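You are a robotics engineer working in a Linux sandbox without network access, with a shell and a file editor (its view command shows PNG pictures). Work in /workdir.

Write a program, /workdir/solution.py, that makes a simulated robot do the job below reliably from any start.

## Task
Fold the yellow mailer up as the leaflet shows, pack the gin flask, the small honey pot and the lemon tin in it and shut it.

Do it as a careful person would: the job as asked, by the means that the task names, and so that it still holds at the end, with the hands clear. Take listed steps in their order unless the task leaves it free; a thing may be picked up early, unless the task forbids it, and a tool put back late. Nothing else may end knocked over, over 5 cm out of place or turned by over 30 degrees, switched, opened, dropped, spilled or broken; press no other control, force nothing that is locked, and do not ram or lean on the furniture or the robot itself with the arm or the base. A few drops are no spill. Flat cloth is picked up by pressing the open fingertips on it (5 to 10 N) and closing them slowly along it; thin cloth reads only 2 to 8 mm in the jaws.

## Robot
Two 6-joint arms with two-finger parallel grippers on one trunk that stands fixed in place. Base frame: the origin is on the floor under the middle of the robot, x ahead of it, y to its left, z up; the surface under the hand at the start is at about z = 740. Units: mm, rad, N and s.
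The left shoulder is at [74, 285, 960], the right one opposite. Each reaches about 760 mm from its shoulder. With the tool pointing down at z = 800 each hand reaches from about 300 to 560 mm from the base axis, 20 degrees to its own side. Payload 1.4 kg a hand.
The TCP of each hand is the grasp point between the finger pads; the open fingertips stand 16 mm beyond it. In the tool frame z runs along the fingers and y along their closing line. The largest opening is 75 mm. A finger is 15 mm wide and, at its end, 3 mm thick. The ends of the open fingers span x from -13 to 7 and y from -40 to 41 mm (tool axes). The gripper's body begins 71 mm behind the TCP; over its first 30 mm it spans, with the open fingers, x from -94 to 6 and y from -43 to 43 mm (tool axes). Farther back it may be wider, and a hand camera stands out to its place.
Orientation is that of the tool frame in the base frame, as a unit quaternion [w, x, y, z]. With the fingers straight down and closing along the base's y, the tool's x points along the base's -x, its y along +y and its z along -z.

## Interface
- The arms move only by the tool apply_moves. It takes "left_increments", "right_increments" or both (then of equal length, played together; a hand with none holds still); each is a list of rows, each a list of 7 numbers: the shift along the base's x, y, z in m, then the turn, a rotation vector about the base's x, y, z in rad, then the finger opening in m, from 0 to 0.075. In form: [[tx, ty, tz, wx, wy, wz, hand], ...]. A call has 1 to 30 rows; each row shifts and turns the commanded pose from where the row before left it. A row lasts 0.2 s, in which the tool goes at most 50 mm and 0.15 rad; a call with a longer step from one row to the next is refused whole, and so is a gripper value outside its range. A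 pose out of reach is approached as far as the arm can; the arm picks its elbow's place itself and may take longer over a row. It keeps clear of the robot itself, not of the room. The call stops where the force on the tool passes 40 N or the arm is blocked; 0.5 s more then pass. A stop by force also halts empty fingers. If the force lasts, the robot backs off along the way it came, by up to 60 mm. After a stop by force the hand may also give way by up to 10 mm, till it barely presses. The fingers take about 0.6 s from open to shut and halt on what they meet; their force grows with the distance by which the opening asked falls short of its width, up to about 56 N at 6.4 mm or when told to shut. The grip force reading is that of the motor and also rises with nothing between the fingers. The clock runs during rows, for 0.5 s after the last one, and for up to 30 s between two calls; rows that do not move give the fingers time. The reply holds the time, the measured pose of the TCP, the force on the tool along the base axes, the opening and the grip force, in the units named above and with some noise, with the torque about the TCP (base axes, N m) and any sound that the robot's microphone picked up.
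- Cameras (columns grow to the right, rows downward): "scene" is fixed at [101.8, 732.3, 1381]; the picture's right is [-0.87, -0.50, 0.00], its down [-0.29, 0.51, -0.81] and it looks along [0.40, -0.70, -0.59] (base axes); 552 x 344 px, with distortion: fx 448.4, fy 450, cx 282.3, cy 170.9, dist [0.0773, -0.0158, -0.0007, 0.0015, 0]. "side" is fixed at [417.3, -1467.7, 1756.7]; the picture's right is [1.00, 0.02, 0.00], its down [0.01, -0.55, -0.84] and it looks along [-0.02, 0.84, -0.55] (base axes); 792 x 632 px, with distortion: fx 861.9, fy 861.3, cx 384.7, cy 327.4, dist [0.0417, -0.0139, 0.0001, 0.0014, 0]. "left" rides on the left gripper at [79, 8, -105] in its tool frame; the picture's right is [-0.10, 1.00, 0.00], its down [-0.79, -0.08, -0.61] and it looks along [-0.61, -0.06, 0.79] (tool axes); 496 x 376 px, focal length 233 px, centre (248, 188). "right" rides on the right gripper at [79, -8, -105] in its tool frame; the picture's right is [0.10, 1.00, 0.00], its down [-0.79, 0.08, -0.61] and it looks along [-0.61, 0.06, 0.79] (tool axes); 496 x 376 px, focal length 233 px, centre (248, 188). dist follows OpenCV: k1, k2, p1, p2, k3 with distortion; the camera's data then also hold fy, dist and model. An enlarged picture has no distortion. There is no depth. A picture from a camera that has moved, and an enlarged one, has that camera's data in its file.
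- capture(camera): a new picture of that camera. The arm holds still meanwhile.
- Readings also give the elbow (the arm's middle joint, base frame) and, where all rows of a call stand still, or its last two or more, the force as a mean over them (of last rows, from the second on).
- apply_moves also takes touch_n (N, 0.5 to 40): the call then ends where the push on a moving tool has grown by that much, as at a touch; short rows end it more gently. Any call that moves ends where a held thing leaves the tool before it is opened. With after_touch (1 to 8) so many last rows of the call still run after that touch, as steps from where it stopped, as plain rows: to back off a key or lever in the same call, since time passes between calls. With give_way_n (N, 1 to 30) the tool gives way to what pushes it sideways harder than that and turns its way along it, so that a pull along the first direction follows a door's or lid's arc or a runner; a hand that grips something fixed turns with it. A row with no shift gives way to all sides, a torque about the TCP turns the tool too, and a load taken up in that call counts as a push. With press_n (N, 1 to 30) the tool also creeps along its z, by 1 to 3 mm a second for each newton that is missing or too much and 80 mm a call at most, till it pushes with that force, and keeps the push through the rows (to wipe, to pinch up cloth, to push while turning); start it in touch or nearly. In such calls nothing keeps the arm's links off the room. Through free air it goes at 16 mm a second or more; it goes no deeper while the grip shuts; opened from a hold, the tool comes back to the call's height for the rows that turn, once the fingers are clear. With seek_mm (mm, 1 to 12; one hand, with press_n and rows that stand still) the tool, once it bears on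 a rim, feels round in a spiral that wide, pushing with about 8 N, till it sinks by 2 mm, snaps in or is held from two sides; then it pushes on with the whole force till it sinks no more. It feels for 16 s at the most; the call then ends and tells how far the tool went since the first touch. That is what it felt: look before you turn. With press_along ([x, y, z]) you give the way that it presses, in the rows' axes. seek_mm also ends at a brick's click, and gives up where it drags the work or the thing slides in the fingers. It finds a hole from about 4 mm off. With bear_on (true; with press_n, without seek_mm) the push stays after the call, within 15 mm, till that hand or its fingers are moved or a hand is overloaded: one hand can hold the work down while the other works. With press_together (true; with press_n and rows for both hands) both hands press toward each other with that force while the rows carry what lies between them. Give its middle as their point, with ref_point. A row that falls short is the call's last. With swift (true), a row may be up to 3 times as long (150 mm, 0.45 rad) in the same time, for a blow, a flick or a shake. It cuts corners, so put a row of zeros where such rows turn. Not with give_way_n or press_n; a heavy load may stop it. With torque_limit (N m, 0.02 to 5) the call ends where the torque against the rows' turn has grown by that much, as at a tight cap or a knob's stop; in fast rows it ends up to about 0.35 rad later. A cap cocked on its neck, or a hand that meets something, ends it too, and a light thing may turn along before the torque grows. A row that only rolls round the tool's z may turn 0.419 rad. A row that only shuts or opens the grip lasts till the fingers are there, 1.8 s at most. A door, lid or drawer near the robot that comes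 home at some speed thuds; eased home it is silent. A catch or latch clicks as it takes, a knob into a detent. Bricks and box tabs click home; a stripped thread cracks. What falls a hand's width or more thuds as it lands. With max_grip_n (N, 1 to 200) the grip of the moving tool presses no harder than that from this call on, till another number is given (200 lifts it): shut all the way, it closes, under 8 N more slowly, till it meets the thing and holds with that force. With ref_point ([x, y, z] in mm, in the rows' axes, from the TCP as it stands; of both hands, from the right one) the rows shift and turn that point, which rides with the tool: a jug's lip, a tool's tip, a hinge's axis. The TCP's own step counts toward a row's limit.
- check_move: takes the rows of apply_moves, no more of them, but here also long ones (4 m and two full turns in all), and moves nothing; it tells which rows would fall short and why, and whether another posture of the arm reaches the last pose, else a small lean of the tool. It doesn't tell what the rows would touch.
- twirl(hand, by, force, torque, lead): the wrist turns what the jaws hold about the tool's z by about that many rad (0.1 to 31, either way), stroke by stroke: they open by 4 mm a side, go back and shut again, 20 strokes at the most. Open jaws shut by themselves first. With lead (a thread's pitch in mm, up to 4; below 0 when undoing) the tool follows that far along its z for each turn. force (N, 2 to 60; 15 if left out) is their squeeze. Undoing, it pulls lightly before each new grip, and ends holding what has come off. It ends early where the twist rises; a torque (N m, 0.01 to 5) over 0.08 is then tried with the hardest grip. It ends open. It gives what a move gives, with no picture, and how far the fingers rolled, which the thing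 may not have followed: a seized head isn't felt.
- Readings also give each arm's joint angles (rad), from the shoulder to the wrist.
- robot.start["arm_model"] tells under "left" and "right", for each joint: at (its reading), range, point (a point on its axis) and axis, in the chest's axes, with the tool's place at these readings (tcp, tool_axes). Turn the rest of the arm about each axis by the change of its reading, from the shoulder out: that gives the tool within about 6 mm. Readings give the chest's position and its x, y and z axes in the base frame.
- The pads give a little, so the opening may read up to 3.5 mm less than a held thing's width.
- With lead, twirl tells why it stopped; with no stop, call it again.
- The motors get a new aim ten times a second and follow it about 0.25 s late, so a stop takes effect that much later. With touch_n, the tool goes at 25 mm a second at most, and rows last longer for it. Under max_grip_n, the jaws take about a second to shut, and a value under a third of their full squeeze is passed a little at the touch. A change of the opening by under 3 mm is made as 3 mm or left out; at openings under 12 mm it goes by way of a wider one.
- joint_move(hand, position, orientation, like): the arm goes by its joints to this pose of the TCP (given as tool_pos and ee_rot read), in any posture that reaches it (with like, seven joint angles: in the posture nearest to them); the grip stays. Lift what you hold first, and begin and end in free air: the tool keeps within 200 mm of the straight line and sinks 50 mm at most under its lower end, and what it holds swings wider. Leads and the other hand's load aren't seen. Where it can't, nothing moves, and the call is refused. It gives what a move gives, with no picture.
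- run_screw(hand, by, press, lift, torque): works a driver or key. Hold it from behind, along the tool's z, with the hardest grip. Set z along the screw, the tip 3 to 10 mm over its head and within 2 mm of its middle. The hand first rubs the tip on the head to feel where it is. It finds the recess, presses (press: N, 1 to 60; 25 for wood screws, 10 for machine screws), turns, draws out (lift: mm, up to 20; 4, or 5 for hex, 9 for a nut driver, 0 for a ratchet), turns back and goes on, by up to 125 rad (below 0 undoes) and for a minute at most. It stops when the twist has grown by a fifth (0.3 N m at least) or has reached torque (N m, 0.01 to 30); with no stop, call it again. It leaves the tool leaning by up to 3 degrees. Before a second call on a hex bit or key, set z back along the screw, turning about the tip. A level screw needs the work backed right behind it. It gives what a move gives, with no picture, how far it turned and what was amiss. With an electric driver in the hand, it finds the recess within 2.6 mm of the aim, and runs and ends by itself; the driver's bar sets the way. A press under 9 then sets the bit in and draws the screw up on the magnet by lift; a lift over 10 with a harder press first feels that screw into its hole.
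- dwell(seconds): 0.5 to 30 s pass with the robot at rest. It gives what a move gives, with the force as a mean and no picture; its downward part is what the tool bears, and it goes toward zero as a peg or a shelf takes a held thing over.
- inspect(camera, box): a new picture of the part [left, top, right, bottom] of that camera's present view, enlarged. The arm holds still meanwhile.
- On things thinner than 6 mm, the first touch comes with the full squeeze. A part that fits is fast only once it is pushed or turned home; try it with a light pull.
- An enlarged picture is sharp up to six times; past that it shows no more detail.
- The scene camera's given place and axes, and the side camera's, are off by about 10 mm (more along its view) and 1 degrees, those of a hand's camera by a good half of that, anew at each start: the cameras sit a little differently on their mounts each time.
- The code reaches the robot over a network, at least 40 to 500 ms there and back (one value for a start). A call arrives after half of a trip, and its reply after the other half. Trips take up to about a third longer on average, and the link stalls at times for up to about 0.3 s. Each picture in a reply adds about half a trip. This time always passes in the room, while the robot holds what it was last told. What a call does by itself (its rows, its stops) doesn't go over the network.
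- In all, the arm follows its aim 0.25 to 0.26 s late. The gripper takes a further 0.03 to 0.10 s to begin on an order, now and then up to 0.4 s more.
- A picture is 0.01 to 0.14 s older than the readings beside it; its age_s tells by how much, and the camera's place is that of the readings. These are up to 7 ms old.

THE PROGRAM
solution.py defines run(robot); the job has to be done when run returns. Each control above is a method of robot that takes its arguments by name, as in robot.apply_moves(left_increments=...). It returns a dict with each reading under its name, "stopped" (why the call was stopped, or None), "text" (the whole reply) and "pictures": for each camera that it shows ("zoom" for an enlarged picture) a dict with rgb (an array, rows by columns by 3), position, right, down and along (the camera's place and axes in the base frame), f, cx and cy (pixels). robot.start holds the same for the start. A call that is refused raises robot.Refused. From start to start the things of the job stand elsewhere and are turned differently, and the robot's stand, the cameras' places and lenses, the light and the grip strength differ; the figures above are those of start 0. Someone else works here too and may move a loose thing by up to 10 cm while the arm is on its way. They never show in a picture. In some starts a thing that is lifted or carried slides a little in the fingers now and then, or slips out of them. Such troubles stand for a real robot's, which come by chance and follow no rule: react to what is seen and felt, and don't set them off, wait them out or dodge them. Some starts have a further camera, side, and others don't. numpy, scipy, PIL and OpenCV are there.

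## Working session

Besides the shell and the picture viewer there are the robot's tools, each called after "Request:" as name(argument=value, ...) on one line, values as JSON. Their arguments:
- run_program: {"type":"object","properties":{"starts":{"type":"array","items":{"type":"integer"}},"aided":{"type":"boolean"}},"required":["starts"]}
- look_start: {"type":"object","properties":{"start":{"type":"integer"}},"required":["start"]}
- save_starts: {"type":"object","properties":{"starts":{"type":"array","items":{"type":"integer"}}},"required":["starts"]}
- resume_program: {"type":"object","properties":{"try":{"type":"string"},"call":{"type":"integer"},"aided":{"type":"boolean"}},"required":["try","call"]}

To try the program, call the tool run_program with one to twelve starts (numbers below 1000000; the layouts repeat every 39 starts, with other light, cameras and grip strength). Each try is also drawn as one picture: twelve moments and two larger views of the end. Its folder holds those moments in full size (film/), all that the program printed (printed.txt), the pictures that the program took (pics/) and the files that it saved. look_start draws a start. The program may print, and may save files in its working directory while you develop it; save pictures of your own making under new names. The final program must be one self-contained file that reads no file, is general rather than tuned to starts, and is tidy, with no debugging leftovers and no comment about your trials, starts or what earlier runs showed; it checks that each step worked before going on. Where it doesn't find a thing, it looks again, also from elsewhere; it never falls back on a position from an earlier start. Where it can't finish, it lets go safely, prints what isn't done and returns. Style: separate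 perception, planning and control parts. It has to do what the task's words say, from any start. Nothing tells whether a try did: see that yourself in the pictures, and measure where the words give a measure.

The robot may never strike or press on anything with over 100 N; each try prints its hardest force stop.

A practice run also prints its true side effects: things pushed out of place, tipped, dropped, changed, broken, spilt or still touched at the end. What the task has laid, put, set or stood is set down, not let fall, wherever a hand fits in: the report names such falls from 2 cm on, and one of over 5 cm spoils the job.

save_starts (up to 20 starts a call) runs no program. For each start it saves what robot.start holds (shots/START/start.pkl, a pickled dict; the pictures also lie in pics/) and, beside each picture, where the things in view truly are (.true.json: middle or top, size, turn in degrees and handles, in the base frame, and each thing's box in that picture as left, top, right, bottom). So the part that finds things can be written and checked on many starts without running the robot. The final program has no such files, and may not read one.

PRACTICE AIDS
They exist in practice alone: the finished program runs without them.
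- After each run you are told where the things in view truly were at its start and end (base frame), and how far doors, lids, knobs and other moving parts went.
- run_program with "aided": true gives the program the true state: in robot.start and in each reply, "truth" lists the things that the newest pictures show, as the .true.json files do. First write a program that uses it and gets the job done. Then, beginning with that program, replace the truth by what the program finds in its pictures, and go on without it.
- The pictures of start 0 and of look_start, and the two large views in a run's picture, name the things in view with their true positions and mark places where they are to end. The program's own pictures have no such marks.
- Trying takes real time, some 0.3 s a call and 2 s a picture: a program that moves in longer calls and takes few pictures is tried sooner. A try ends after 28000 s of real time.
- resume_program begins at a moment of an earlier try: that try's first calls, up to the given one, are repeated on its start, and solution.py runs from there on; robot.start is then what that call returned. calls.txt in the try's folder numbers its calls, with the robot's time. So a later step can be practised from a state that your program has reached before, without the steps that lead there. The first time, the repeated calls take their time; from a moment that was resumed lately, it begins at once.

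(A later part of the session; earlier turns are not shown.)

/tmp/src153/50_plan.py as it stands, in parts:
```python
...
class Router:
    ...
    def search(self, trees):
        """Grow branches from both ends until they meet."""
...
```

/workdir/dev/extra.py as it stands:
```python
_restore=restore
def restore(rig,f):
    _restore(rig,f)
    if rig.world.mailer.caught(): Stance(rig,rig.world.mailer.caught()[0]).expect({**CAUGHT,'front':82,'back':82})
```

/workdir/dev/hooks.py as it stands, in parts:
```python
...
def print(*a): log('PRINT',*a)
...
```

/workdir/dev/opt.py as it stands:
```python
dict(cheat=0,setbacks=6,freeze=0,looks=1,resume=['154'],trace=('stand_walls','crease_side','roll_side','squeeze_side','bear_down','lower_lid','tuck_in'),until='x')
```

```bash
cd /workdir; cat src/70_survey.py src/72_things.py src/42_track.py
```

```text
# ======================================================================================
# Skills: looking round
# ======================================================================================

def rest(rig, side):
    rig.travel(side, resting(side))


def sweep_counter(rig, yaw=0):
    """Views that together cover the whole counter."""
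    views = []
    for side in (LEFT, RIGHT):
        for place, pitch in (((290, 250, 930), -14), ((340, 270, 1000), 26)):
            with contextlib.suppress(Infeasible):
                rig.travel(side, Goal(vec(*place) * [1, -side, 1], tool(side * yaw, pitch), OPEN))
                views.append(rig.view(side))
    return views


def circle_blank(rig, side):
    """Views of the flat blank from postures as unlike each other as can be."""
    arm, views = ARMS[side], []
    places, turns = viewpoints(arm, rig.world.mailer.centre, attitudes(side, 0, 15), (230, 300))
    q, room = arm.solve(places, turns)
    clear = (places + turns @ arm.camera[0])[:, 0] > TRUNK.half[0] - 40
    q = q[(room > 0.12) & clear & (rig.router(side, OPEN).gaps(q) > 30)]
    stops = [rig.hands[side].q]
    for _ in range(7 * bool(len(q))):
        stops.append(q[norm(q[:, None] - stops).min(1).argmax()])
    del stops[0]
    while stops:
        stop = stops.pop(int(norm(stops - rig.hands[side].q).argmin()))
        with contextlib.suppress(Infeasible):
            rig.travel(side, Goal(*arm.pose(stop), (OPEN, 40)[len(views) % 2]))
            views.append(rig.view(side))
    rest(rig, side)
    return views


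def survey(rig):
    """Find the blank, calibrate both arms on it, and find all else on the counter."""
    world = rig.world
    world.fixtures = [leaflet_block(410, -60, 0, 900), Block('unseen', vec(500, 0, TABLE), vec(400, 900, 50))]
    first = [rig.view(side, rig.robot.start['pictures'][name]) for side, name in NAMES.items()]
    for yaw in (0, 20, -20):
        wide, first = first + sweep_counter(rig, yaw), []
        world.mailer, _ = search_mailer(Mailer(400, 0, 0), wide, (220, 260, 180))
        mailer = calibrate(world.mailer, wide + circle_blank(rig, LEFT) + circle_blank(rig, RIGHT))
        if mailer:
            break
    rig.require(mailer, 'the flat mailer was not found')
    for hand in rig.hands.values():
        hand.rebase(OPEN)
    world.mailer, world.counter = mailer, find_counter(wide)
    leaflet = find_leaflet(mailer, wide) or find_leaflet(mailer, sweep_counter(rig, -20))
    world.fixtures = wall_blocks(world.counter[1]) + [leaflet] * bool(leaflet)
    world.things = find_things(SIZES, wide, world)
    seek_things(rig)


def seek_things(rig):
    """Look all over the counter for the things whose place is not known."""
    world = rig.world
    for yaw in (0, 25, -25):
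        if any(name not in world.things for name in world.unpacked()):
            world.things = find_things(world.unpacked(), sweep_counter(rig, yaw), world)


def step_back(rig, side):
    """Bring a hand to its own side of the mailer, where it sees all of it."""
    arm, centre = ARMS[side], rig.world.mailer.centre
    places, turns = viewpoints(arm, centre + 20 * Z, attitudes(side, 62, 25), (400, 440))
    q, room = arm.solve(places, turns)
    aside = (side * (centre[1] - places[:, 1]) > 130) & ((places + turns @ arm.camera[0])[:, 0] > TRUNK.half[0] - 30)
    for k in np.flatnonzero((room > 0.1) & aside & (rig.router(side, OPEN).gaps(q) > 30))[:4]:
        with contextlib.suppress(Infeasible):
            return rig.travel(side, Goal(places[k], turns[k], OPEN))
    rest(rig, side)


def take_stock(rig):
    """Step back with both hands and see how the mailer and the things stand."""
    world = rig.world
    try:
        step_back(rig, RIGHT)
        step_back(rig, LEFT)
    except Infeasible:
        step_back(rig, LEFT)
        step_back(rig, RIGHT)
    views = [rig.view(side) for side in NAMES]
    for view in views:
        view.discount(world.solids(mailer=False))
    fit = reconstruct(world.mailer, views)
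    world.mailer = fit.mailer
    colours = [Colours(view, world) for view in views]
    for name, thing in list(world.things.items()):
        if any(c.misses(thing) for c in colours) and max(c.match(thing)[0] for c in colours) < 0.4:
            del world.things[name]
    seek_things(rig)
    for name, spot in world.slipped.items():
        if name not in world.things and len(world.mailer.locked) == 2 and all(np.abs(spot) < (95, 60)):
            world.packed[name] = spot
    world.slipped = {}


# ======================================================================================
# Skills: handling the things
# ======================================================================================

GRIP_FORCE = {'flask': 35, 'pot': 22, 'tin': 22}


def pick(rig, side, name, yaw, pitch):
    """Take a thing from the counter and lift it a little."""
    world, hand = rig.world, rig.hands[side]
    for _ in range(3):
        rig.travel(side, grasp_of(world.things[name], yaw, pitch).back(65).moved(2.5 * max(0, pitch - 22) * Z))
        if rig.spot(side, name) < 12:
            break
    thing = world.things[name]
    grasp = grasp_of(thing, yaw, pitch)
    if pitch > 22:
        rig.travel(side, grasp.back(65))
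    rig.move({side: grasp.back(32)}, free=True)
    rig.settle(side)
    rig.keep_clear(side, [grasp.back(distance) for distance in (24, 12, 0)], world.solids(but=name))
    rig.move({side: grasp}, step=12)
    rig.move({side: Goal(width=0)}, hold=5, max_grip_n=GRIP_FORCE[name])
    rig.require(abs(hand.width + 1 - thing.size[1]) < 4.5, f'the fingers missed the {name}')
    hand.load = Load(world.things.pop(name), *rig.pose(side))
    rig.move({side: hand.goal.moved(20 * Z)}, step=10)


def set_down(rig, side, foot, turn):
    """Carry the held thing low over the counter and set it down with its foot at this place."""
    hand = rig.hands[side]
    load, goal = hand.load, Goal(foot, turn, 0, at=hand.load.foot)
    rig.travel(side, goal.moved(20 * Z))
    rig.settle(side, 3)
    rig.move({side: goal.moved(-Z)}, step=5, hold=1)
    hand.load = None
    rig.move({side: Goal(width=min(OPEN, load.thing.size[1] + 20))}, hold=3)
    rig.move({side: hand.goal.back(55)})


def park(rig, side, name, grip, target, yaw):
    """Move a thing to another place on the counter."""
    pick(rig, side, name, *grip)
    set_down(rig, side, target.foot, grasp_of(target, yaw, grip[1]).turn)
    rig.world.things[name] = target


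def put_back(rig, side):
    """Return the held thing to where it was taken from."""
    load = rig.hands[side].load
    set_down(rig, side, load.thing.foot, load.turn)
    rig.world.things[load.thing.name] = load.thing

# ======================================================================================
# Perception: following the mailer as it is folded
# ======================================================================================

def doubts(mailer, shift=3., crease=3.):
    """How far the pose (by one shift, or one along either axis) and the folded creases may be from what is thought."""
    raised, held, (x, y) = mailer.angles['back'] > 20, mailer.held(), np.broadcast_to(shift, 2)
    creases = {name: crease if abs(angle) > 3 else crease / 3 for name, angle in mailer.angles.items()
               if name not in held and (abs(angle) > 3 or raised and 'lid' in lineage(name))}
    return dict(x=x, y=y, yaw=max(x, y) / 2, **creases)


def explained(mailer, options, views):
    """For each set of crease angles, how much yellow (mm2) it explains, less the rest that it would cover."""
    moved = np.array([any(name in lineage(panel) for name in options[0]) for panel in PANELS])
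    shapes = [list(itertools.compress(mailer.bent(option).outlines(), moved)) for option in options]
    still = list(itertools.compress(mailer.outlines(), ~moved))
    total = np.zeros(len(options))
    for view in views:
        evidence = view.evidence * (1 - view.silhouette(still)) * (view.depth(mailer.centre) / view.focal) ** 2
        total += [evidence[view.silhouette(shape) > 0].sum() for shape in shapes]
    return total


def rethink(mailer, views):
    """Refold, crease by crease, whatever the views clearly show to stand otherwise."""
    def best(options):
        changes = np.array([max(abs(angle - mailer.angles[name]) for name, angle in option.items()) for option in options])
        cost = np.minimum(15 * changes, 150) + changes * (10 if options[0].keys() & {'front', 'back'} else 2)
        return mailer.bent(options[np.argmax(explained(mailer, options, views) - cost)])

    for name in CREASES:
        if name.startswith('outer') and name not in mailer.held():
            chain = [name, 'top' + name[-1], 'inner' + name[-1]]
            shapes = [[mailer.angles[link] for link in chain], (0, 0, 0), (0, 16, 0), (45, 45, 0), ROLLED.values(), (15, 25, 60)]
            mailer = best([dict(zip(chain, shape)) for shape in shapes])
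        if name == 'lid' and len(mailer.locked) == 2:
            pairs = [(mailer.angles['lid'], mailer.angles['tuck']), *itertools.product(range(0, 91, 10), range(0, 89, 22))]
            mailer = best([{'lid': lid, 'tuck': tuck} for lid, tuck in pairs])
        if name not in mailer.held():
            most = 110 if 'ear' in name or 'wing' in name else 63 if name in ('front', 'back') else 90
            mailer = best([{name: angle} for angle in (mailer.angles[name], *range(0, most + 1, 9))])
    return mailer.bent(mailer.held())


def refit(mailer, views):
    """Fit the mailer to views of the whole of it, refolding what stands otherwise."""
    fit = Fit(mailer, doubts(mailer, 7, 7), views, wobble=2)
    for _ in range(2):
        refolded = rethink(fit.mailer, views)
        if refolded.angles == fit.mailer.angles:
            break
        fit = Fit(refolded, doubts(refolded, 4, 5), views, wobble=2)
    return fit


def reconstruct(mailer, views):
    """The mailer's pose and all its creases; gives the fit. If that is poor, walls may have fallen or the mailer slid."""
    fit = refit(mailer, views)
    if fit.quality < 0.85 and not mailer.locked:
        starts = [mailer.bent({'front': min(mailer.angles['front'], SPRUNG), 'back': back}) for back in (0, 25, SPRUNG)]
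        fit = max(fit, *(refit(start, views) for start in starts), key=lambda each: each.found * each.quality)
    if fit.quality < 0.6:
        fit = max(fit, refit(search_mailer(mailer, views, (130, 130, 45))[0], views), key=lambda each: each.found * each.quality)
    if not mailer.locked and not fit.mailer.caught():
        fit.mailer = fit.mailer.bent({wall: SPRUNG for wall in ('front', 'back') if fit.mailer.angles[wall] > SPRUNG + 15})
    return fit
```

View /workdir/runs/154_start198/film.png

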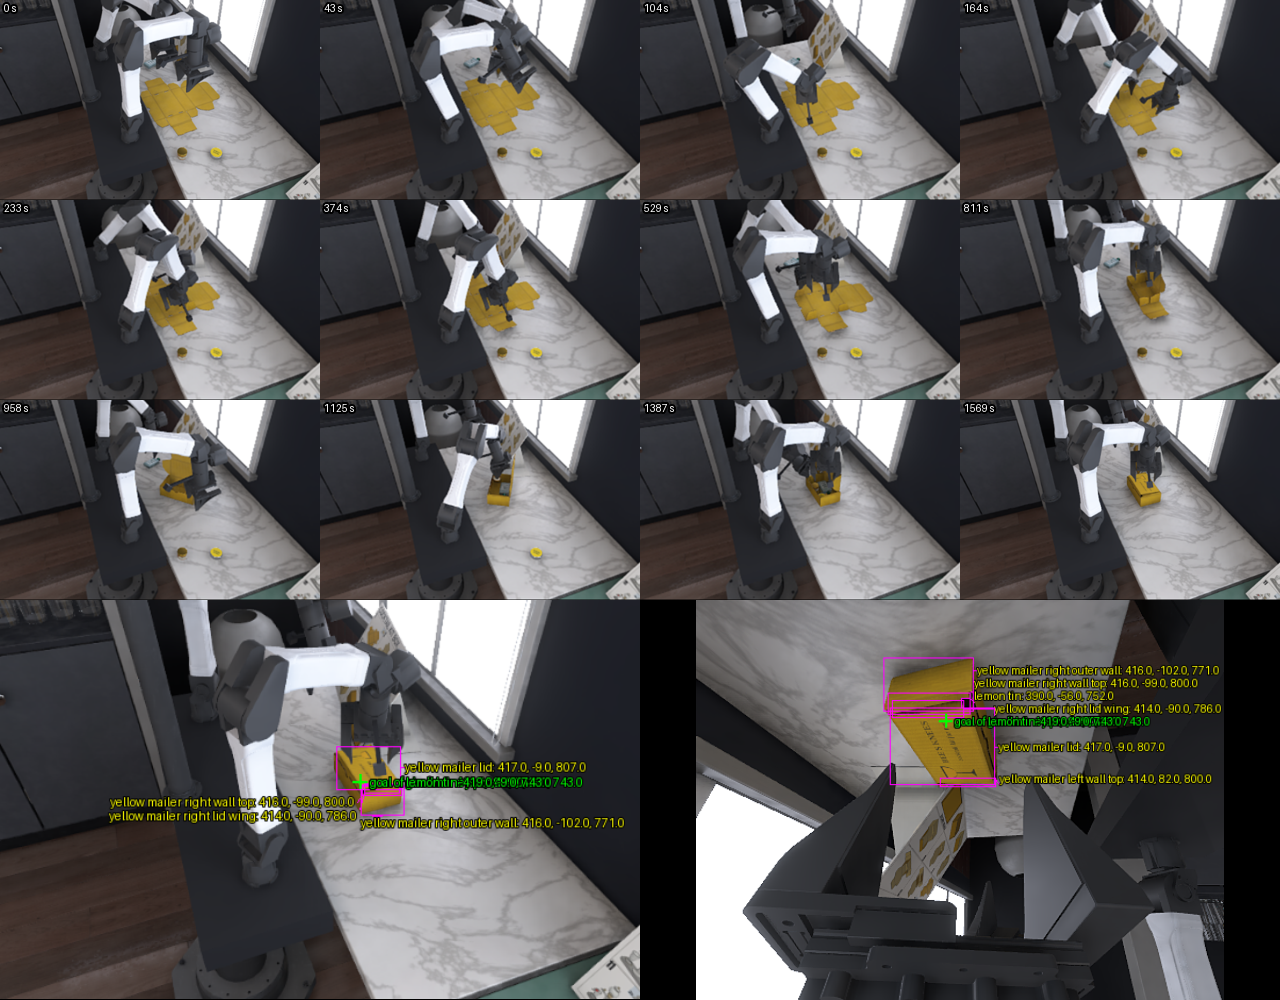

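```bash
cd /workdir; cat src/30_mailer.py
```

```text
# ======================================================================================
# Models: the mailer and the things that go in it
# ======================================================================================

CARD = 3.0
SPRUNG = 46  # where a wall that was folded square comes to rest by itself
LEANING = 82  # where it comes to rest with an ear in a side wall that has only caught
ENDS = {RIGHT: 'R', LEFT: 'L'}
ROLLED = {'outer': 50, 'top': 45, 'inner': 60}  # a side wall that was rolled over the ears and has sprung open
CAUGHT = {'outer': 90, 'top': 74, 'inner': 105}  # one whose tabs have entered their slots without clicking
LOCKED = {'outer': 90, 'top': 81, 'inner': 99, 'front ear': 90, 'back ear': 90}


def mailer_panels():
    """Each panel of the flat blank: parent, point and axis of its crease, and outline.

    The mailer's frame lies in the middle of its base, x toward the right wall, y toward the lid.
    """
    def whole(half):
        return half + [(-x, y) for x, y in half[::-1]]

    ear = [(90, 57.4), (136, 57.4), (139, 60.8), (139, 93), (114.5, 108), (90, 109.3)]
    wing = [(82, 114), (92, 117), (102.5, 125.3), (129.6, 158.3), (129.6, 192.7), (82, 209.6)]
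    tuck = [(76.6, 216.7), (76.6, 249), (75, 256.5), (70.7, 263), (64.2, 267.3), (56.6, 268.8)]
    panels = {
        'base': (None, (0, 0), (1, 0), whole([(93.3, -54), (93.3, 54)])),
        'front': ('base', (0, -54), (-1, 0), whole([(90, -54), (90, -111.2), (10.5, -111.2), (7.4, -103.8), (1, -100.7)])),
        'back': ('base', (0, 54), (1, 0), whole([(90, 54), (90, 112)])),
        'lid': ('back', (0, 112), (1, 0), whole([(82, 112), (82, 216.7)])),
        'tuck': ('lid', (0, 216.7), (1, 0), whole(tuck))}
    for side, end in ENDS.items():
        for name, parent, crease, outline in (
                ('front ear', 'front', 90, [(x, -y) for x, y in ear]),
                ('back ear', 'back', 90, ear),
                ('outer', 'base', 93.3, [(93.3, -55.2), (151.3, -55.2), (151.3, 55.2), (93.3, 55.2)]),
                ('top', 'outer' + end, 151.3, [(151.3, -51.2), (158.2, -51), (158.2, 51), (151.3, 51.2)]),
                ('inner', 'top' + end, 158.2, [(158.2, -51), (213, -48.3), (213, 48.3), (158.2, 51)]),
                ('wing', 'lid', 82, wing)):
            panels[name + end] = (parent, (side * crease, 0), (0, -side), [(side * x, y) for x, y in outline])
    return {name: (parent, vec(*point, 0), vec(*axis, 0), np.array([(x, y, 0.) for x, y in outline]))
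            for name, (parent, point, axis, outline) in panels.items()}


PANELS = mailer_panels()
CREASES = list(PANELS)[1:]
EARS = [name for name in CREASES if 'ear' in name]


def panel_grid(outline):
    """Points spread evenly over a panel."""
    cells = itertools.product(*(np.arange(a + 6, b, 22) for a, b in zip(outline.min(0)[:2], outline.max(0)[:2])))
    return np.array([(*cell, 0) for cell in cells if cv2.pointPolygonTest(outline[:, :2].astype('f4'), cell, False) > 0])


GRIDS = {name: panel_grid(panel[3]) for name, panel in PANELS.items()}


def lineage(name):
    """The panel and all that it hangs on, down to the base."""
    return [] if name == 'base' else [name] + lineage(PANELS[name][0])


def folded(name, angles):
    """Axes and origin, in the mailer's frame, of a panel's flat coordinates at these crease angles."""
    parent, point, axis, _ = PANELS[name]
    if parent is None:
        return np.eye(3), np.zeros(3)
    turn, origin = folded(parent, angles)
    fold = about(axis, angles.get(name, 0))
    return turn @ fold, origin + turn @ (point - fold @ point)


@dataclass
class Mailer:
    """Where the mailer lies, how far each crease is folded, and at which ends the side wall has clicked home."""
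    x: float
    y: float
    yaw: float
    angles: dict = field(default_factory=lambda: dict.fromkeys(CREASES, 0.))
    locked: tuple = ()

    @property
    def centre(self):
        return vec(self.x, self.y, TABLE + CARD / 2)

    @property
    def turn(self):
        return about(Z, self.yaw)

    @property
    def pose(self):
        return vec(self.x, self.y, self.yaw)

    def at(self, x, y, yaw):
        return replace(self, x=x, y=y, yaw=yaw, angles=dict(self.angles))

    def bent(self, angles):
        return replace(self, angles={**self.angles, **angles})

    def caught(self):
        """The ends at which the side wall stands without having clicked home."""
        return [end for end, mark in ENDS.items() if end not in self.locked and self.angles['outer' + mark] > 80]

    def held(self):
        """The creases that no longer change, and their angles: those that the locked sides hold, and folded wings."""
        held = {name + ENDS[end]: angle for end in self.locked for name, angle in LOCKED.items()}
        if len(self.locked) == 2:
            held.update({'wing' + mark: 92 for mark in ENDS.values() if self.angles['wing' + mark] > 72}, front=89.5, back=89.5)
        return held

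    def local(self, points):
        return (points - self.centre) @ self.turn

    def frames(self):
        """Axes and origin of every panel's flat coordinates in the base frame."""
        frames = {'base': (self.turn, self.centre)}
        for name in CREASES:
            parent, point, axis, _ = PANELS[name]
            turn, origin = frames[parent]
            fold = about(axis, self.angles[name])
            frames[name] = turn @ fold, origin + turn @ (point - fold @ point)
        return frames

    def outlines(self):
        return [PANELS[name][3] @ turn.T + origin for name, (turn, origin) in self.frames().items()]

    def grid(self):
        return np.vstack([GRIDS[name] @ turn.T + origin for name, (turn, origin) in self.frames().items()])

    def rim(self):
        """Points round all panels, for keeping the card clear of other things."""
        return np.vstack([np.vstack([o, (o + np.roll(o, 1, 0)) / 2]) for o in self.outlines()] + [self.grid()])

    def blocks(self):
        blocks = []
        for name, (turn, origin) in self.frames().items():
            low, high = PANELS[name][3].min(0), PANELS[name][3].max(0)
            blocks.append(Block(name, origin + turn @ (low + high) / 2, (high - low + CARD * Z) / 2, turn))
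        return blocks


SIZES = {'flask': vec(108, 54, 23), 'pot': vec(41, 41, 33), 'tin': vec(52, 52, 19)}


@dataclass
class Thing:
    """One of the things to pack, by the middle of its foot; the flask's cap points along its yaw."""
    name: str
    x: float
    y: float
    yaw: float = 0.
    floor: float = TABLE

    @property
    def foot(self):
        return vec(self.x, self.y, self.floor)

    @property
    def size(self):
        return SIZES[self.name]

    def block(self):
        return Block(self.name, self.foot + self.size[2] / 2 * Z, self.size / 2, about(Z, self.yaw))


def wall_blocks(back):
    """The wall behind the counter, and the space before its window in which the sill and the blind's cords hang."""
    return [Block('wall', vec(back + 100, 0, TABLE), vec(100, 1000, 600)),
            Block('wall', vec(back, 0, TABLE + 390), vec(92, 1000, 300))]


def leaflet_block(x, y, yaw, width=420):
    """The leaning leaflet and its prop, by the corner on the counter at the robot's right."""
    turn = about(Z, yaw) @ about(Y, 36)
    half = vec(70, width / 2, 165)
    return Block('leaflet', vec(x, y, TABLE) + turn @ half, half, turn)
```

```bash
cd /workdir; cat dev/hooks.py | cut -c1-220
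```

```text
exec(open('/workdir/dev/truth.py').read())
LOG=[None]; DATA={'views':[],'moves':[],'fits':[]}; DEV={'tf':None}
OPT=eval(open('/workdir/dev/opt.py').read())
def log(*a):
    if LOG[0] is None: LOG[0]=open('log.txt','w')
    print_(*a,file=LOG[0],flush=True)
import builtins; print_=builtins.print
def print(*a): log('PRINT',*a)
class Spy:
    def __init__(s,r): s.r=r; s.start=r.start; s.Refused=r.Refused; s.last=r.start; s.n=0; s.truth={}; s.fresh={}; s.note(r.start)
    def note(s,r): s.fresh={t['name']:t for t in r.get('truth',[])}; s.truth.update(s.fresh)
    def __getattr__(s,k):
        def f(**kw):
            s.n+=1; r=getattr(s.r,k)(**kw); s.last=r; s.note(r)
            if r.get('stopped') or 'short by' in r['text']: log(s.n,'STOP',(r['stopped'] or '')[8:75],[l[l.rfind('('):] for l in r['text'].split('\n') if 'short by' in l][:1],caller()); DATA['moves'].append((r['text'],r[
            for l in r['text'].split('\n'):
                if l.startswith('heard'): log(s.n,l)
            return r
        return f
def caller():
    return '<'.join(f'{f.name}:{f.lineno}' for f in traceback.extract_stack()[::-1] if f.name in globals() and f.name not in('caller','run','view','look','log','together','play','_run') and f.name[0]!='<')[:70]
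def ab(n): return {'front ear':'fe','back ear':'be','outer':'o','top':'t','inner':'i','wing':'w'}.get(n[:-1],n[:-1])+n[-1]
def truth_now(spy):
    T=spy.truth
    if 'yellow mailer' not in T or DEV['tf'] is None: return None
    M=true_mailer(T); F=spy.fresh; num=0j
    for n,t in F.items():
        if n in SHORT and PANELS[SHORT[n]][0]=='base': num+=complex(t['pivot'][0]-M.x,t['pivot'][1]-M.y)*complex(*PANELS[SHORT[n]][1][:2]).conjugate()
    if abs(num): M.yaw+=0.5*wrap(np.degrees(np.angle(num))-M.yaw)
    p=DEV['tf'](M.centre); return M.at(p[0],p[1],M.yaw+DEV['dy'])
def compare(rig,tol=5):
    T=truth_now(rig.robot); M=rig.world.mailer
    if T is None: return ''
    fresh={SHORT[n] for n in rig.robot.fresh if n in SHORT}
    return 'err%s '%np.r_[T.local(M.centre)[:2],wrap(M.yaw-T.yaw)]+' '.join(f'{ab(n)}={M.angles[n]:.0f}/{T.angles[n]:.0f}' for n in CREASES if n in fresh and abs(M.angles[n]-T.angles[n])>tol)
def state(rig,names=None):
    T=truth_now(rig.robot)
    if T is None: T=rig.world.mailer
    return ' '.join(f'{ab(n)}={a:.0f}' for n,a in T.angles.items() if (abs(a)>2.5 if names is None else ab(n) in names))
def cheat(rig):
    T=truth_now(rig.robot)
    if T is not None and OPT.get('cheat'):
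        rig.world.mailer.angles.update({SHORT[n]:t['now'] for n,t in rig.robot.fresh.items() if n in SHORT})
        if OPT['cheat']>1: rig.world.mailer=rig.world.mailer.at(*T.pose)
_view=Rig.view
def view(s,side,picture=None):
    picture=picture or s.robot.capture(camera=NAMES[side])['pictures'][NAMES[side]]
    v=_view(s,side,picture); T=truth_now(s.robot); M=s.world.mailer
    pic={k:(cv2.imencode('.png',a)[1] if k=='rgb' else a) for k,a in picture.items()}
    DATA['views'].append(dict(side=side,pic=pic,width=v.width,slack=s.hands[side].slack.copy(),other=v.obstacles,T=T and (*T.pose,T.angles),M=M and (*M.pose,dict(M.angles)),
        things={n:(t.x,t.y,t.yaw,t.floor) for n,t in s.world.things.items()},tt={n:(*DEV['tf'](s.robot.truth[t]['centre']),s.robot.truth[t]['yaw']+90+DEV['dy'],s.robot.truth[t].get('tilt')) for n,t in TN.items() if T and
        cal=s.hands[side].calibration.value.copy(),n=s.robot.n,who=caller())); return v
Rig.view=view
_Fit=Fit.__init__
def fit_init(s,*a,**k): _Fit(s,*a,**k); DEV['fit']=s
Fit.__init__=fit_init
_look=Rig.look
def look(s,side,unsure,shift=3.,free=False):
    before=s.world.mailer; tip=s.hands[side].tip()
    try: _look(s,side,unsure,shift,free)
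    finally:
        f=DEV['fit']; log(f"  {s.robot.n} v{len(DATA['views'])-1} look {caller().split('<')[0].split(':')[0][:10]} {NAMES[side][0]} q{f.quality:.2f}/{f.expected} d{np.r_[before.local(f.mailer.centre)[:2],wrap(f.mailer.ya
Rig.look=look
_play=Rig.play
def play(s,plans,goals,hold,free,options):
    _play(s,plans,goals,hold,free,options); st=[f for f in traceback.extract_stack()[::-1] if f.name in globals() and f.name not in('play','together')]
    DATA.setdefault('cmd',[]).extend((s.robot.n,k,free,h.command.copy(),h.joints.copy(),h.push,s.robot.last[h.name+'_wrist_torque'],h.goal.force,h.goal.place-h.tip(),st[0].name) for k,h in s.hands.items() if k in plans)
    if any(f.name==OPT.get('stop') for f in st): raise Enough
    if (st[0].name in OPT.get('trace',()) or st[0].name=='follow' and st[1].name in OPT.get('trace',())) and not free:
        M=s.world.mailer; T=truth_now(s.robot) or M; old=DEV.setdefault('ang',{}); ch={n:a for n,a in T.angles.items() if abs(a-old.get(n,0))>=OPT.get('fine',1.5)}; old.update(ch)
        box=np.r_[M.local(T.centre)[:2],wrap(T.yaw-M.yaw)]; mv=norm(box-old.get('box',0))>2
        if mv: old['box']=box
        I=lambda v:','.join('%.0f'%a for a in v)
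        log('  .',s.robot.n,st[0].name[:8],*[f"{NAMES[k][0]} {I(M.local(s.hands[k].tip()))} lag {I((s.hands[k].goal.place-s.hands[k].tip())@M.turn)} w{s.hands[k].width:.1f}" for k in plans],'box '+I(box) if mv else '',*[
        for m in 'RL' if OPT.get('tab') else '':
            r=np.radians(np.cumsum([T.angles[k+m] for k in('outer','top','inner')]))
            if r[2]>4.4 and {'R':1,'L':-1}[m] not in M.locked: log('      tab x%.2f z%.2f'%(93.3+np.dot([58,6.9,58.8],np.cos(r)),np.dot([58,6.9,58.8],np.sin(r))),'grip',*[s.robot.last.get(NAMES[k]+'_gripper_force') for k
Rig.play=play
_calibrate=calibrate
def calibrate(m,views):
    m=_calibrate(m,views); spy=DEV['spy']
    if m and 'yellow mailer' in spy.truth:
        T=true_mailer(spy.truth,True); DEV['frame']=(m.centre,T.centre,m.yaw-T.yaw); frame()
    return m
def frame():
    a,b,dy=DEV['frame']; DEV['dy']=dy; DEV['tf']=lambda p:a+about(Z,dy)@(vec(*p)-b)
def describe(k): return k.func.__name__+' '+' '.join(f'{a[0]}={np.round(b[-1]) if a=="poses" else np.round([b.x,b.y]) if a=="target" else np.round(b) if isinstance(b,(tuple,float)) else b}' for a,b in k.keywords.items())
def save(rig):
    w=rig.world; d=dict(mailer=(*w.mailer.pose,w.mailer.angles,w.mailer.locked),things=[vars(t) for t in w.things.values()],fixtures=[vars(b) for b in w.fixtures],counter=w.counter,done=w.packed,frame=DEV.get('frame'),tr
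        hands={s:({k:v for k,v in vars(h).items() if k not in('arm','calibration','goal')},vars(h.goal),(h.calibration.value,h.calibration.information)) for s,h in rig.hands.items()},base=DEV.get('base',0))
    pickle.dump(d,open(f's{rig.robot.n}.pkl','wb')); DATA['world']=d
def restore(rig,f):
    d=pickle.load(open(f,'rb')); rig.world=World(Mailer(*d['mailer']),{t['name']:Thing(**t) for t in d['things']},[Block(**b) for b in d['fixtures']],d['counter'],d['done'])
    if len(d['mailer'])==4: rig.world.mailer.locked=tuple(e for e,m in ENDS.items() if d['mailer'][3]['top'+m]+d['mailer'][3]['inner'+m]>160)
    for s,(a,g,c) in d['hands'].items(): h=rig.hands[s]; vars(h).update(a); h.goal=Goal(**g); h.calibration.value,h.calibration.information=c
    rig.robot.truth={**d['truth'],**rig.robot.truth}
    if d['frame']: DEV['frame']=d['frame']; frame()
class Enough(BaseException): pass
_plan=plan
def plan(rig,work):
    save(rig); t=time.process_time()
    if work.name==OPT.get('until') or DEV.get('setbacks',0)>=OPT.get('setbacks',99): raise Enough
    k=_plan(rig,work); log(f'{rig.robot.n} DO',describe(k),'%.1fs'%(time.process_time()-t)); return k
_survey=survey
def survey(rig):
    if rig.robot.start['clock']>5:
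        import glob
        def off(f):
            try: d=pickle.load(open(f,'rb'))
            except Exception: return 9
            return sum(norm(d['hands'][k][0]['joints']-rig.hands[k].joints) for k in NAMES)
        f=min([f for r in OPT['resume'] for f in glob.glob(f'/workdir/runs/{r}*/s*.pkl')],key=off); log('RESUME',f,'%.4f'%off(f))
        restore(rig,f); rig.robot.n=int(f.split('/s')[-1][:-4])
    else:
        _survey(rig); w=rig.world; log(rig.robot.n,'SURVEY',w.mailer.pose,vec(*w.counter),[(b.centre-b.turn@b.half)[:2] for b in w.fixtures[2:]],things(rig))
def things(rig):
    T=rig.robot.truth
    return ' '.join(f"{n}:{t.foot[:2].round()}"+(f"e{norm((t.foot-DEV['tf'](T[TN[n]]['centre']))[:2]):.0f}" if DEV['tf'] and TN[n] in T else '') for n,t in rig.world.things.items())
def inbox(rig):
    T=truth_now(rig.robot); U=rig.robot.truth
    return ' '.join(f"{n}{T.local(DEV['tf'](U[TN[n]]['centre'])).round()}"+(f"y{wrap(U[TN[n]]['yaw']+90+DEV['dy']-T.yaw):.0f}" if n=='flask' else '')+('' if TN[n] in rig.robot.fresh else '?') for n in rig.world.packed) i
_take_stock=take_stock
def take_stock(rig):
    _take_stock(rig); f=DEV['fit']; log(f" {rig.robot.n} v{len(DATA['views'])-1} STOCK q{f.quality:.2f}",rig.world.mailer.pose.round(),compare(rig),'|',state(rig,None if len(rig.world.mailer.locked)<2 else ('lid','tuck',
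_let_go=let_go
def let_go(rig):
    DEV['setbacks']=DEV.get('setbacks',0)+1; log('   at',[f'{f.name}:{f.lineno}' for f in traceback.extract_tb(sys.exc_info()[2])][1:5],state(rig))
    if DEV['setbacks']>=OPT.get('setbacks',99) and OPT.get('freeze'): raise Enough
    _let_go(rig)
if OPT.get("extra"): exec(open("/workdir/dev/extra.py").read())
_run=run
def run(robot):
    t=time.process_time(); spy=DEV['spy']=Spy(robot)
    try: _run(spy)
    except Enough: pass
    except Exception: log(traceback.format_exc()[-1500:])
    log('END calls',spy.n,'cpu %.0f'%(time.process_time()-t),'clock',spy.last.get('clock')); pickle.dump(DATA,open('data.pkl','wb'))
```

```bash
cd /workdir; cat > dev/drift.py <<'E'
import sys,re,glob
for run in sys.argv[1:]:
  for d in sorted(glob.glob(f'runs/{run}_start*')):
    out={'flask':[],'pot':[],'tin':[]}; last=''
    for l in open(d+'/log.txt'):
        m=re.search(r'DO (\w+)',l)
        if m: last=m.group(1)
        if 'STOCK' in l:
            for n in out:
                m=re.search(n+r'\[\s*(-?[\d.]+)\s+(-?[\d.]+)\s+(-?[\d.]+)\s*\]',l.split('|')[-1])
                if m: out[n].append((last,float(m.group(1)),float(m.group(2))))
    f=lambda v:'x%d '%v[0][1]+' '.join('%d'%y for _,x,y in v)+' x%d'%v[-1][1] if v else ''
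    print(d[-3:],'T',f(out['tin']),'| P',f(out['pot'][-7:]),'| F',f(out['flask'][-7:]))
E
python3 dev/drift.py 154 145; grep -n "DO \|PRINT\|STOCK\| at \|look\|STOP" runs/154_start200/log.txt | tail -32 | cut -c1-200
```

```text
195 T x45 -20 -20 -22 -24 -22 -23 -24 x47 | P x-34 -22 -22 -23 -24 -23 -24 -26 x-33 | F x-14 25 25 24 23 24 24 23 x-12
196 T x-46 -16 -17 -17 -19 -18 -19 -19 x-48 | P x37 -21 -22 -23 -25 -25 -26 -25 x37 | F x13 26 25 24 22 22 21 22 x13
197 T x47 -16 -16 -17 -21 -22 -22 -23 x46 | P x-38 -23 -22 -23 -27 -27 -27 -28 x-37 | F x-16 25 25 24 23 23 23 22 x-15
198 T x47 -20 -20 -21 -24 -24 -24 -26 x47 | P x-37 -24 -24 -25 -26 -26 -26 -26 x-39 | F x-16 25 25 24 23 24 24 23 x-18
199 T x44 -21 -20 -22 -25 -25 -24 -25 x43 | P x-36 -22 -21 -23 -25 -26 -25 -25 x-36 | F x-15 26 26 24 22 22 23 22 x-15
200 T  | P  | F 
201 T x-46 -18 -18 -19 -20 -20 -20 -20 x-47 | P x37 -21 -21 -22 -25 -25 -25 -26 x38 | F x21 26 25 25 23 24 24 23 x21
202 T x45 -18 -19 -21 -20 -20 -20 -19 x43 | P x-37 -22 -22 -24 -25 -26 -25 -26 x-39 | F x-11 25 25 23 25 23 24 24 x-11
203 T x46 -19 -20 -21 -19 -20 -20 -20 x45 | P x-36 -22 -22 -24 -24 -24 -24 -24 x-36 | F x-12 26 25 24 24 24 23 23 x-12
204 T x-45 -18 -17 -19 -20 -20 -20 -20 x-42 | P x36 -21 -21 -22 -25 -25 -26 -25 x40 | F x15 25 26 25 22 22 22 24 x16
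205 T x47 -19 -18 -21 -15 -15 -16 -15 x50 | P x-35 -24 -23 -25 -28 -28 -28 -24 x-35 | F x-12 24 25 23 22 23 22 24 x-12
206 T x44 -17 -18 -19 -21 -21 -21 -22 x44 | P x-36 -21 -22 -23 -23 -23 -24 -21 x-35 | F x-18 25 25 24 23 23 24 26 x-19
159 T x45 -19 -20 -20 -22 -23 -22 -23 x45 | P x-35 -21 -22 -22 -23 -23 -24 -24 x-31 | F x-13 26 26 25 24 24 23 24 x-12
160 T x46 -18 -18 -20 -22 -23 -22 -23 x45 | P x-36 -21 -22 -23 -25 -25 -24 -25 x-39 | F x-14 25 25 24 22 22 22 22 x-15
162 T x-44 -16 -17 -17 -21 -21 -21 -20 x-45 | P x37 -21 -23 -23 -29 -29 -29 -29 x38 | F x15 26 25 24 21 22 22 21 x19
171 T x-45 -23 -23 -26 -25 -25 -24 -24 -24 x-42 | P x38 -23 -25 -26 -25 -26 -25 -25 x38 | F x15 25 23 22 22 22 22 22 x16
181 T x-44 -17 -17 -19 -22 -24 -24 -24 -25 -24 x-42 | P x39 -24 -27 -28 -27 -28 -27 -28 x42 | F x19 24 23 22 22 22 22 21 x22
189 T x-47 -17 -16 -18 -20 -21 -20 -19 x-48 | P x36 -21 -22 -23 -26 -27 -27 -28 x36 | F x18 26 25 24 22 21 22 22 x19
191 T x46 -22 -23 -24 -27 -26 -26 -27 -27 -26 -26 -26 -26 x49 | P x-34 -26 -26 -26 -25 -26 -26 -26 x-35 | F x-13 22 21 22 22 22 22 21 x-11
193 T x46 -19 -20 -23 -22 -22 -22 -22 x47 | P x-36 -22 -22 -24 -26 -25 -25 -26 x-35 | F x-16 26 25 23 24 24 24 24 x-15
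91: 328 v77 STOCK q0.96 [408.   1. -90.] err[ 0.9 -1.7 -0.3] feL=85/92 | front=88 back=87 feR=90 beR=90 oR=90 tR=80 iR=99 feL=92 beL=92 tL=22 
92:328 DO lock_second_side s=-1 0.2s
93:  331 v78 look pinch_side r q0.80/225 d[1.7 1.4 0. ] tip[-0.6 -0.2  0.2] err[ 2.6 -0.3 -0.2] 
94:  338 v79 look lock_secon l q0.95/201 d[-0.3  0.2 -0.2] tip[ 0.4 -0.3 -0.4] err[ 1.3 -0.1 -0.4] feL=86/92
95:  341 v80 look crease_sid l q0.90/142 d[-0.2  0.8 -0.9] tip[-0.  -1.3 -0.1] err[ 0.1 -0.4 -1.3] 
106:  354 v81 look roll_side l q0.89/133 d[ 0.1 -0.1 -0.1] tip[-0.4  0.3  0. ] err[ 0.2 -0.5 -0.8] 
123: 379 v83 STOCK q0.97 [412.  -4. -91.] err[ 1.3 -2.1 -0.2]  | lid=-0 tuck=-0 wR=0 wL=0 
124:379 DO slide_by_side s=1 e=1 p=46 p=[395.   0. -45.] 0.1s
125:  383 v84 look pinch_side r q0.70/243 d[2.  0.3 0.7] tip[0. 0. 0.] err[ 3.3 -1.8  0.4] 
126:  388 v85 look drag r q0.84/155 d[ 1.4 -2.3 -0.3] tip[0. 0. 0.] err[-1.5 -3.4 -0. ] 
127: 394 v87 STOCK q0.97 [396.  -3. -46.] err[-0.4 -2.2  0.1]  | lid=-0 tuck=-0 wR=0 wL=0 
128:394 DO pack_flask s=-1 g=[180  10] 0.1s
129:  406 v89 look stow l q0.30/7 d[ 0.   0.6 -0.1] tip[0. 0. 0.] err[-0.4 -1.6 -0.4] 
130:PRINT Setback while trying to pack the flask: the flask does not get down to the floor of the mailer.
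131:   at ['pack_flask:2411', 'stow:2397'] front=89 back=89 feR=90 beR=90 oR=90 tR=81 iR=98 feL=90 beL=90 oL=90 tL=80 iL=99
132: 430 v91 STOCK q0.97 [396.  -2. -46.] err[-0.5 -2.1  0.1]  | lid=-0 tuck=-0 wR=0 wL=0 
133:430 DO pack_flask s=-1 g=[180  10] 0.1s
134:PRINT Setback while trying to pack the flask: the left hand cannot reach.
135:   at ['pack_flask:2409', 'pick:1996', 'travel:1553', 'require:1683'] front=89 back=89 feR=90 beR=90 oR=90 tR=81 iR=98 feL=90 beL=90 oL=90 tL=80 iL=99
136: 443 v94 STOCK q0.97 [396.  -2. -46.] err[-0.6 -2.1  0. ]  | lid=-0 tuck=-0 wR=0 wL=0 
137:PRINT Setback while trying to pack the flask: no way was found to pack the flask.
138:   at ['plan:103', 'plan:2782', 'plan_work:2754', 'require:1683'] front=89 back=89 feR=90 beR=90 oR=90 tR=81 iR=98 feL=90 beL=90 oL=90 tL=80 iL=99
139: 453 v96 STOCK q0.98 [396.  -2. -46.] err[-0.7 -2.   0.1]  | lid=-0 tuck=-0 wR=0 wL=0 
140:PRINT Setback while trying to pack the flask: no way was found to pack the flask.
141:   at ['plan:103', 'plan:2782', 'plan_work:2754', 'require:1683'] front=89 back=89 feR=90 beR=90 oR=90 tR=81 iR=98 feL=90 beL=90 oL=90 tL=80 iL=99
142: 463 v98 STOCK q0.98 [396.  -2. -46.] err[-0.6 -2.2  0.1]  | lid=-0 tuck=-0 wR=0 wL=0 
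143:PRINT Setback while trying to pack the flask: no way was found to pack the flask.
144:   at ['plan:103', 'plan:2782', 'plan_work:2754', 'require:1683'] front=89 back=89 feR=90 beR=90 oR=90 tR=81 iR=98 feL=90 beL=90 oL=90 tL=80 iL=99
145: 473 v100 STOCK q0.98 [396.  -2. -46.] err[-0.8 -2.1  0.1]  | lid=-0 tuck=-0 wR=0 wL=0 
146:PRINT Setback while trying to pack the flask: no way was found to pack the flask.
147:   at ['plan:103', 'plan:2782', 'plan_work:2754', 'require:1683'] front=89 back=89 feR=90 beR=90 oR=90 tR=81 iR=98 feL=90 beL=90 oL=90 tL=80 iL=99
148: 483 v102 STOCK q0.98 [396.  -2. -46.] err[-0.7 -2.1  0. ]  | lid=-0 tuck=-0 wR=0 wL=0 
```

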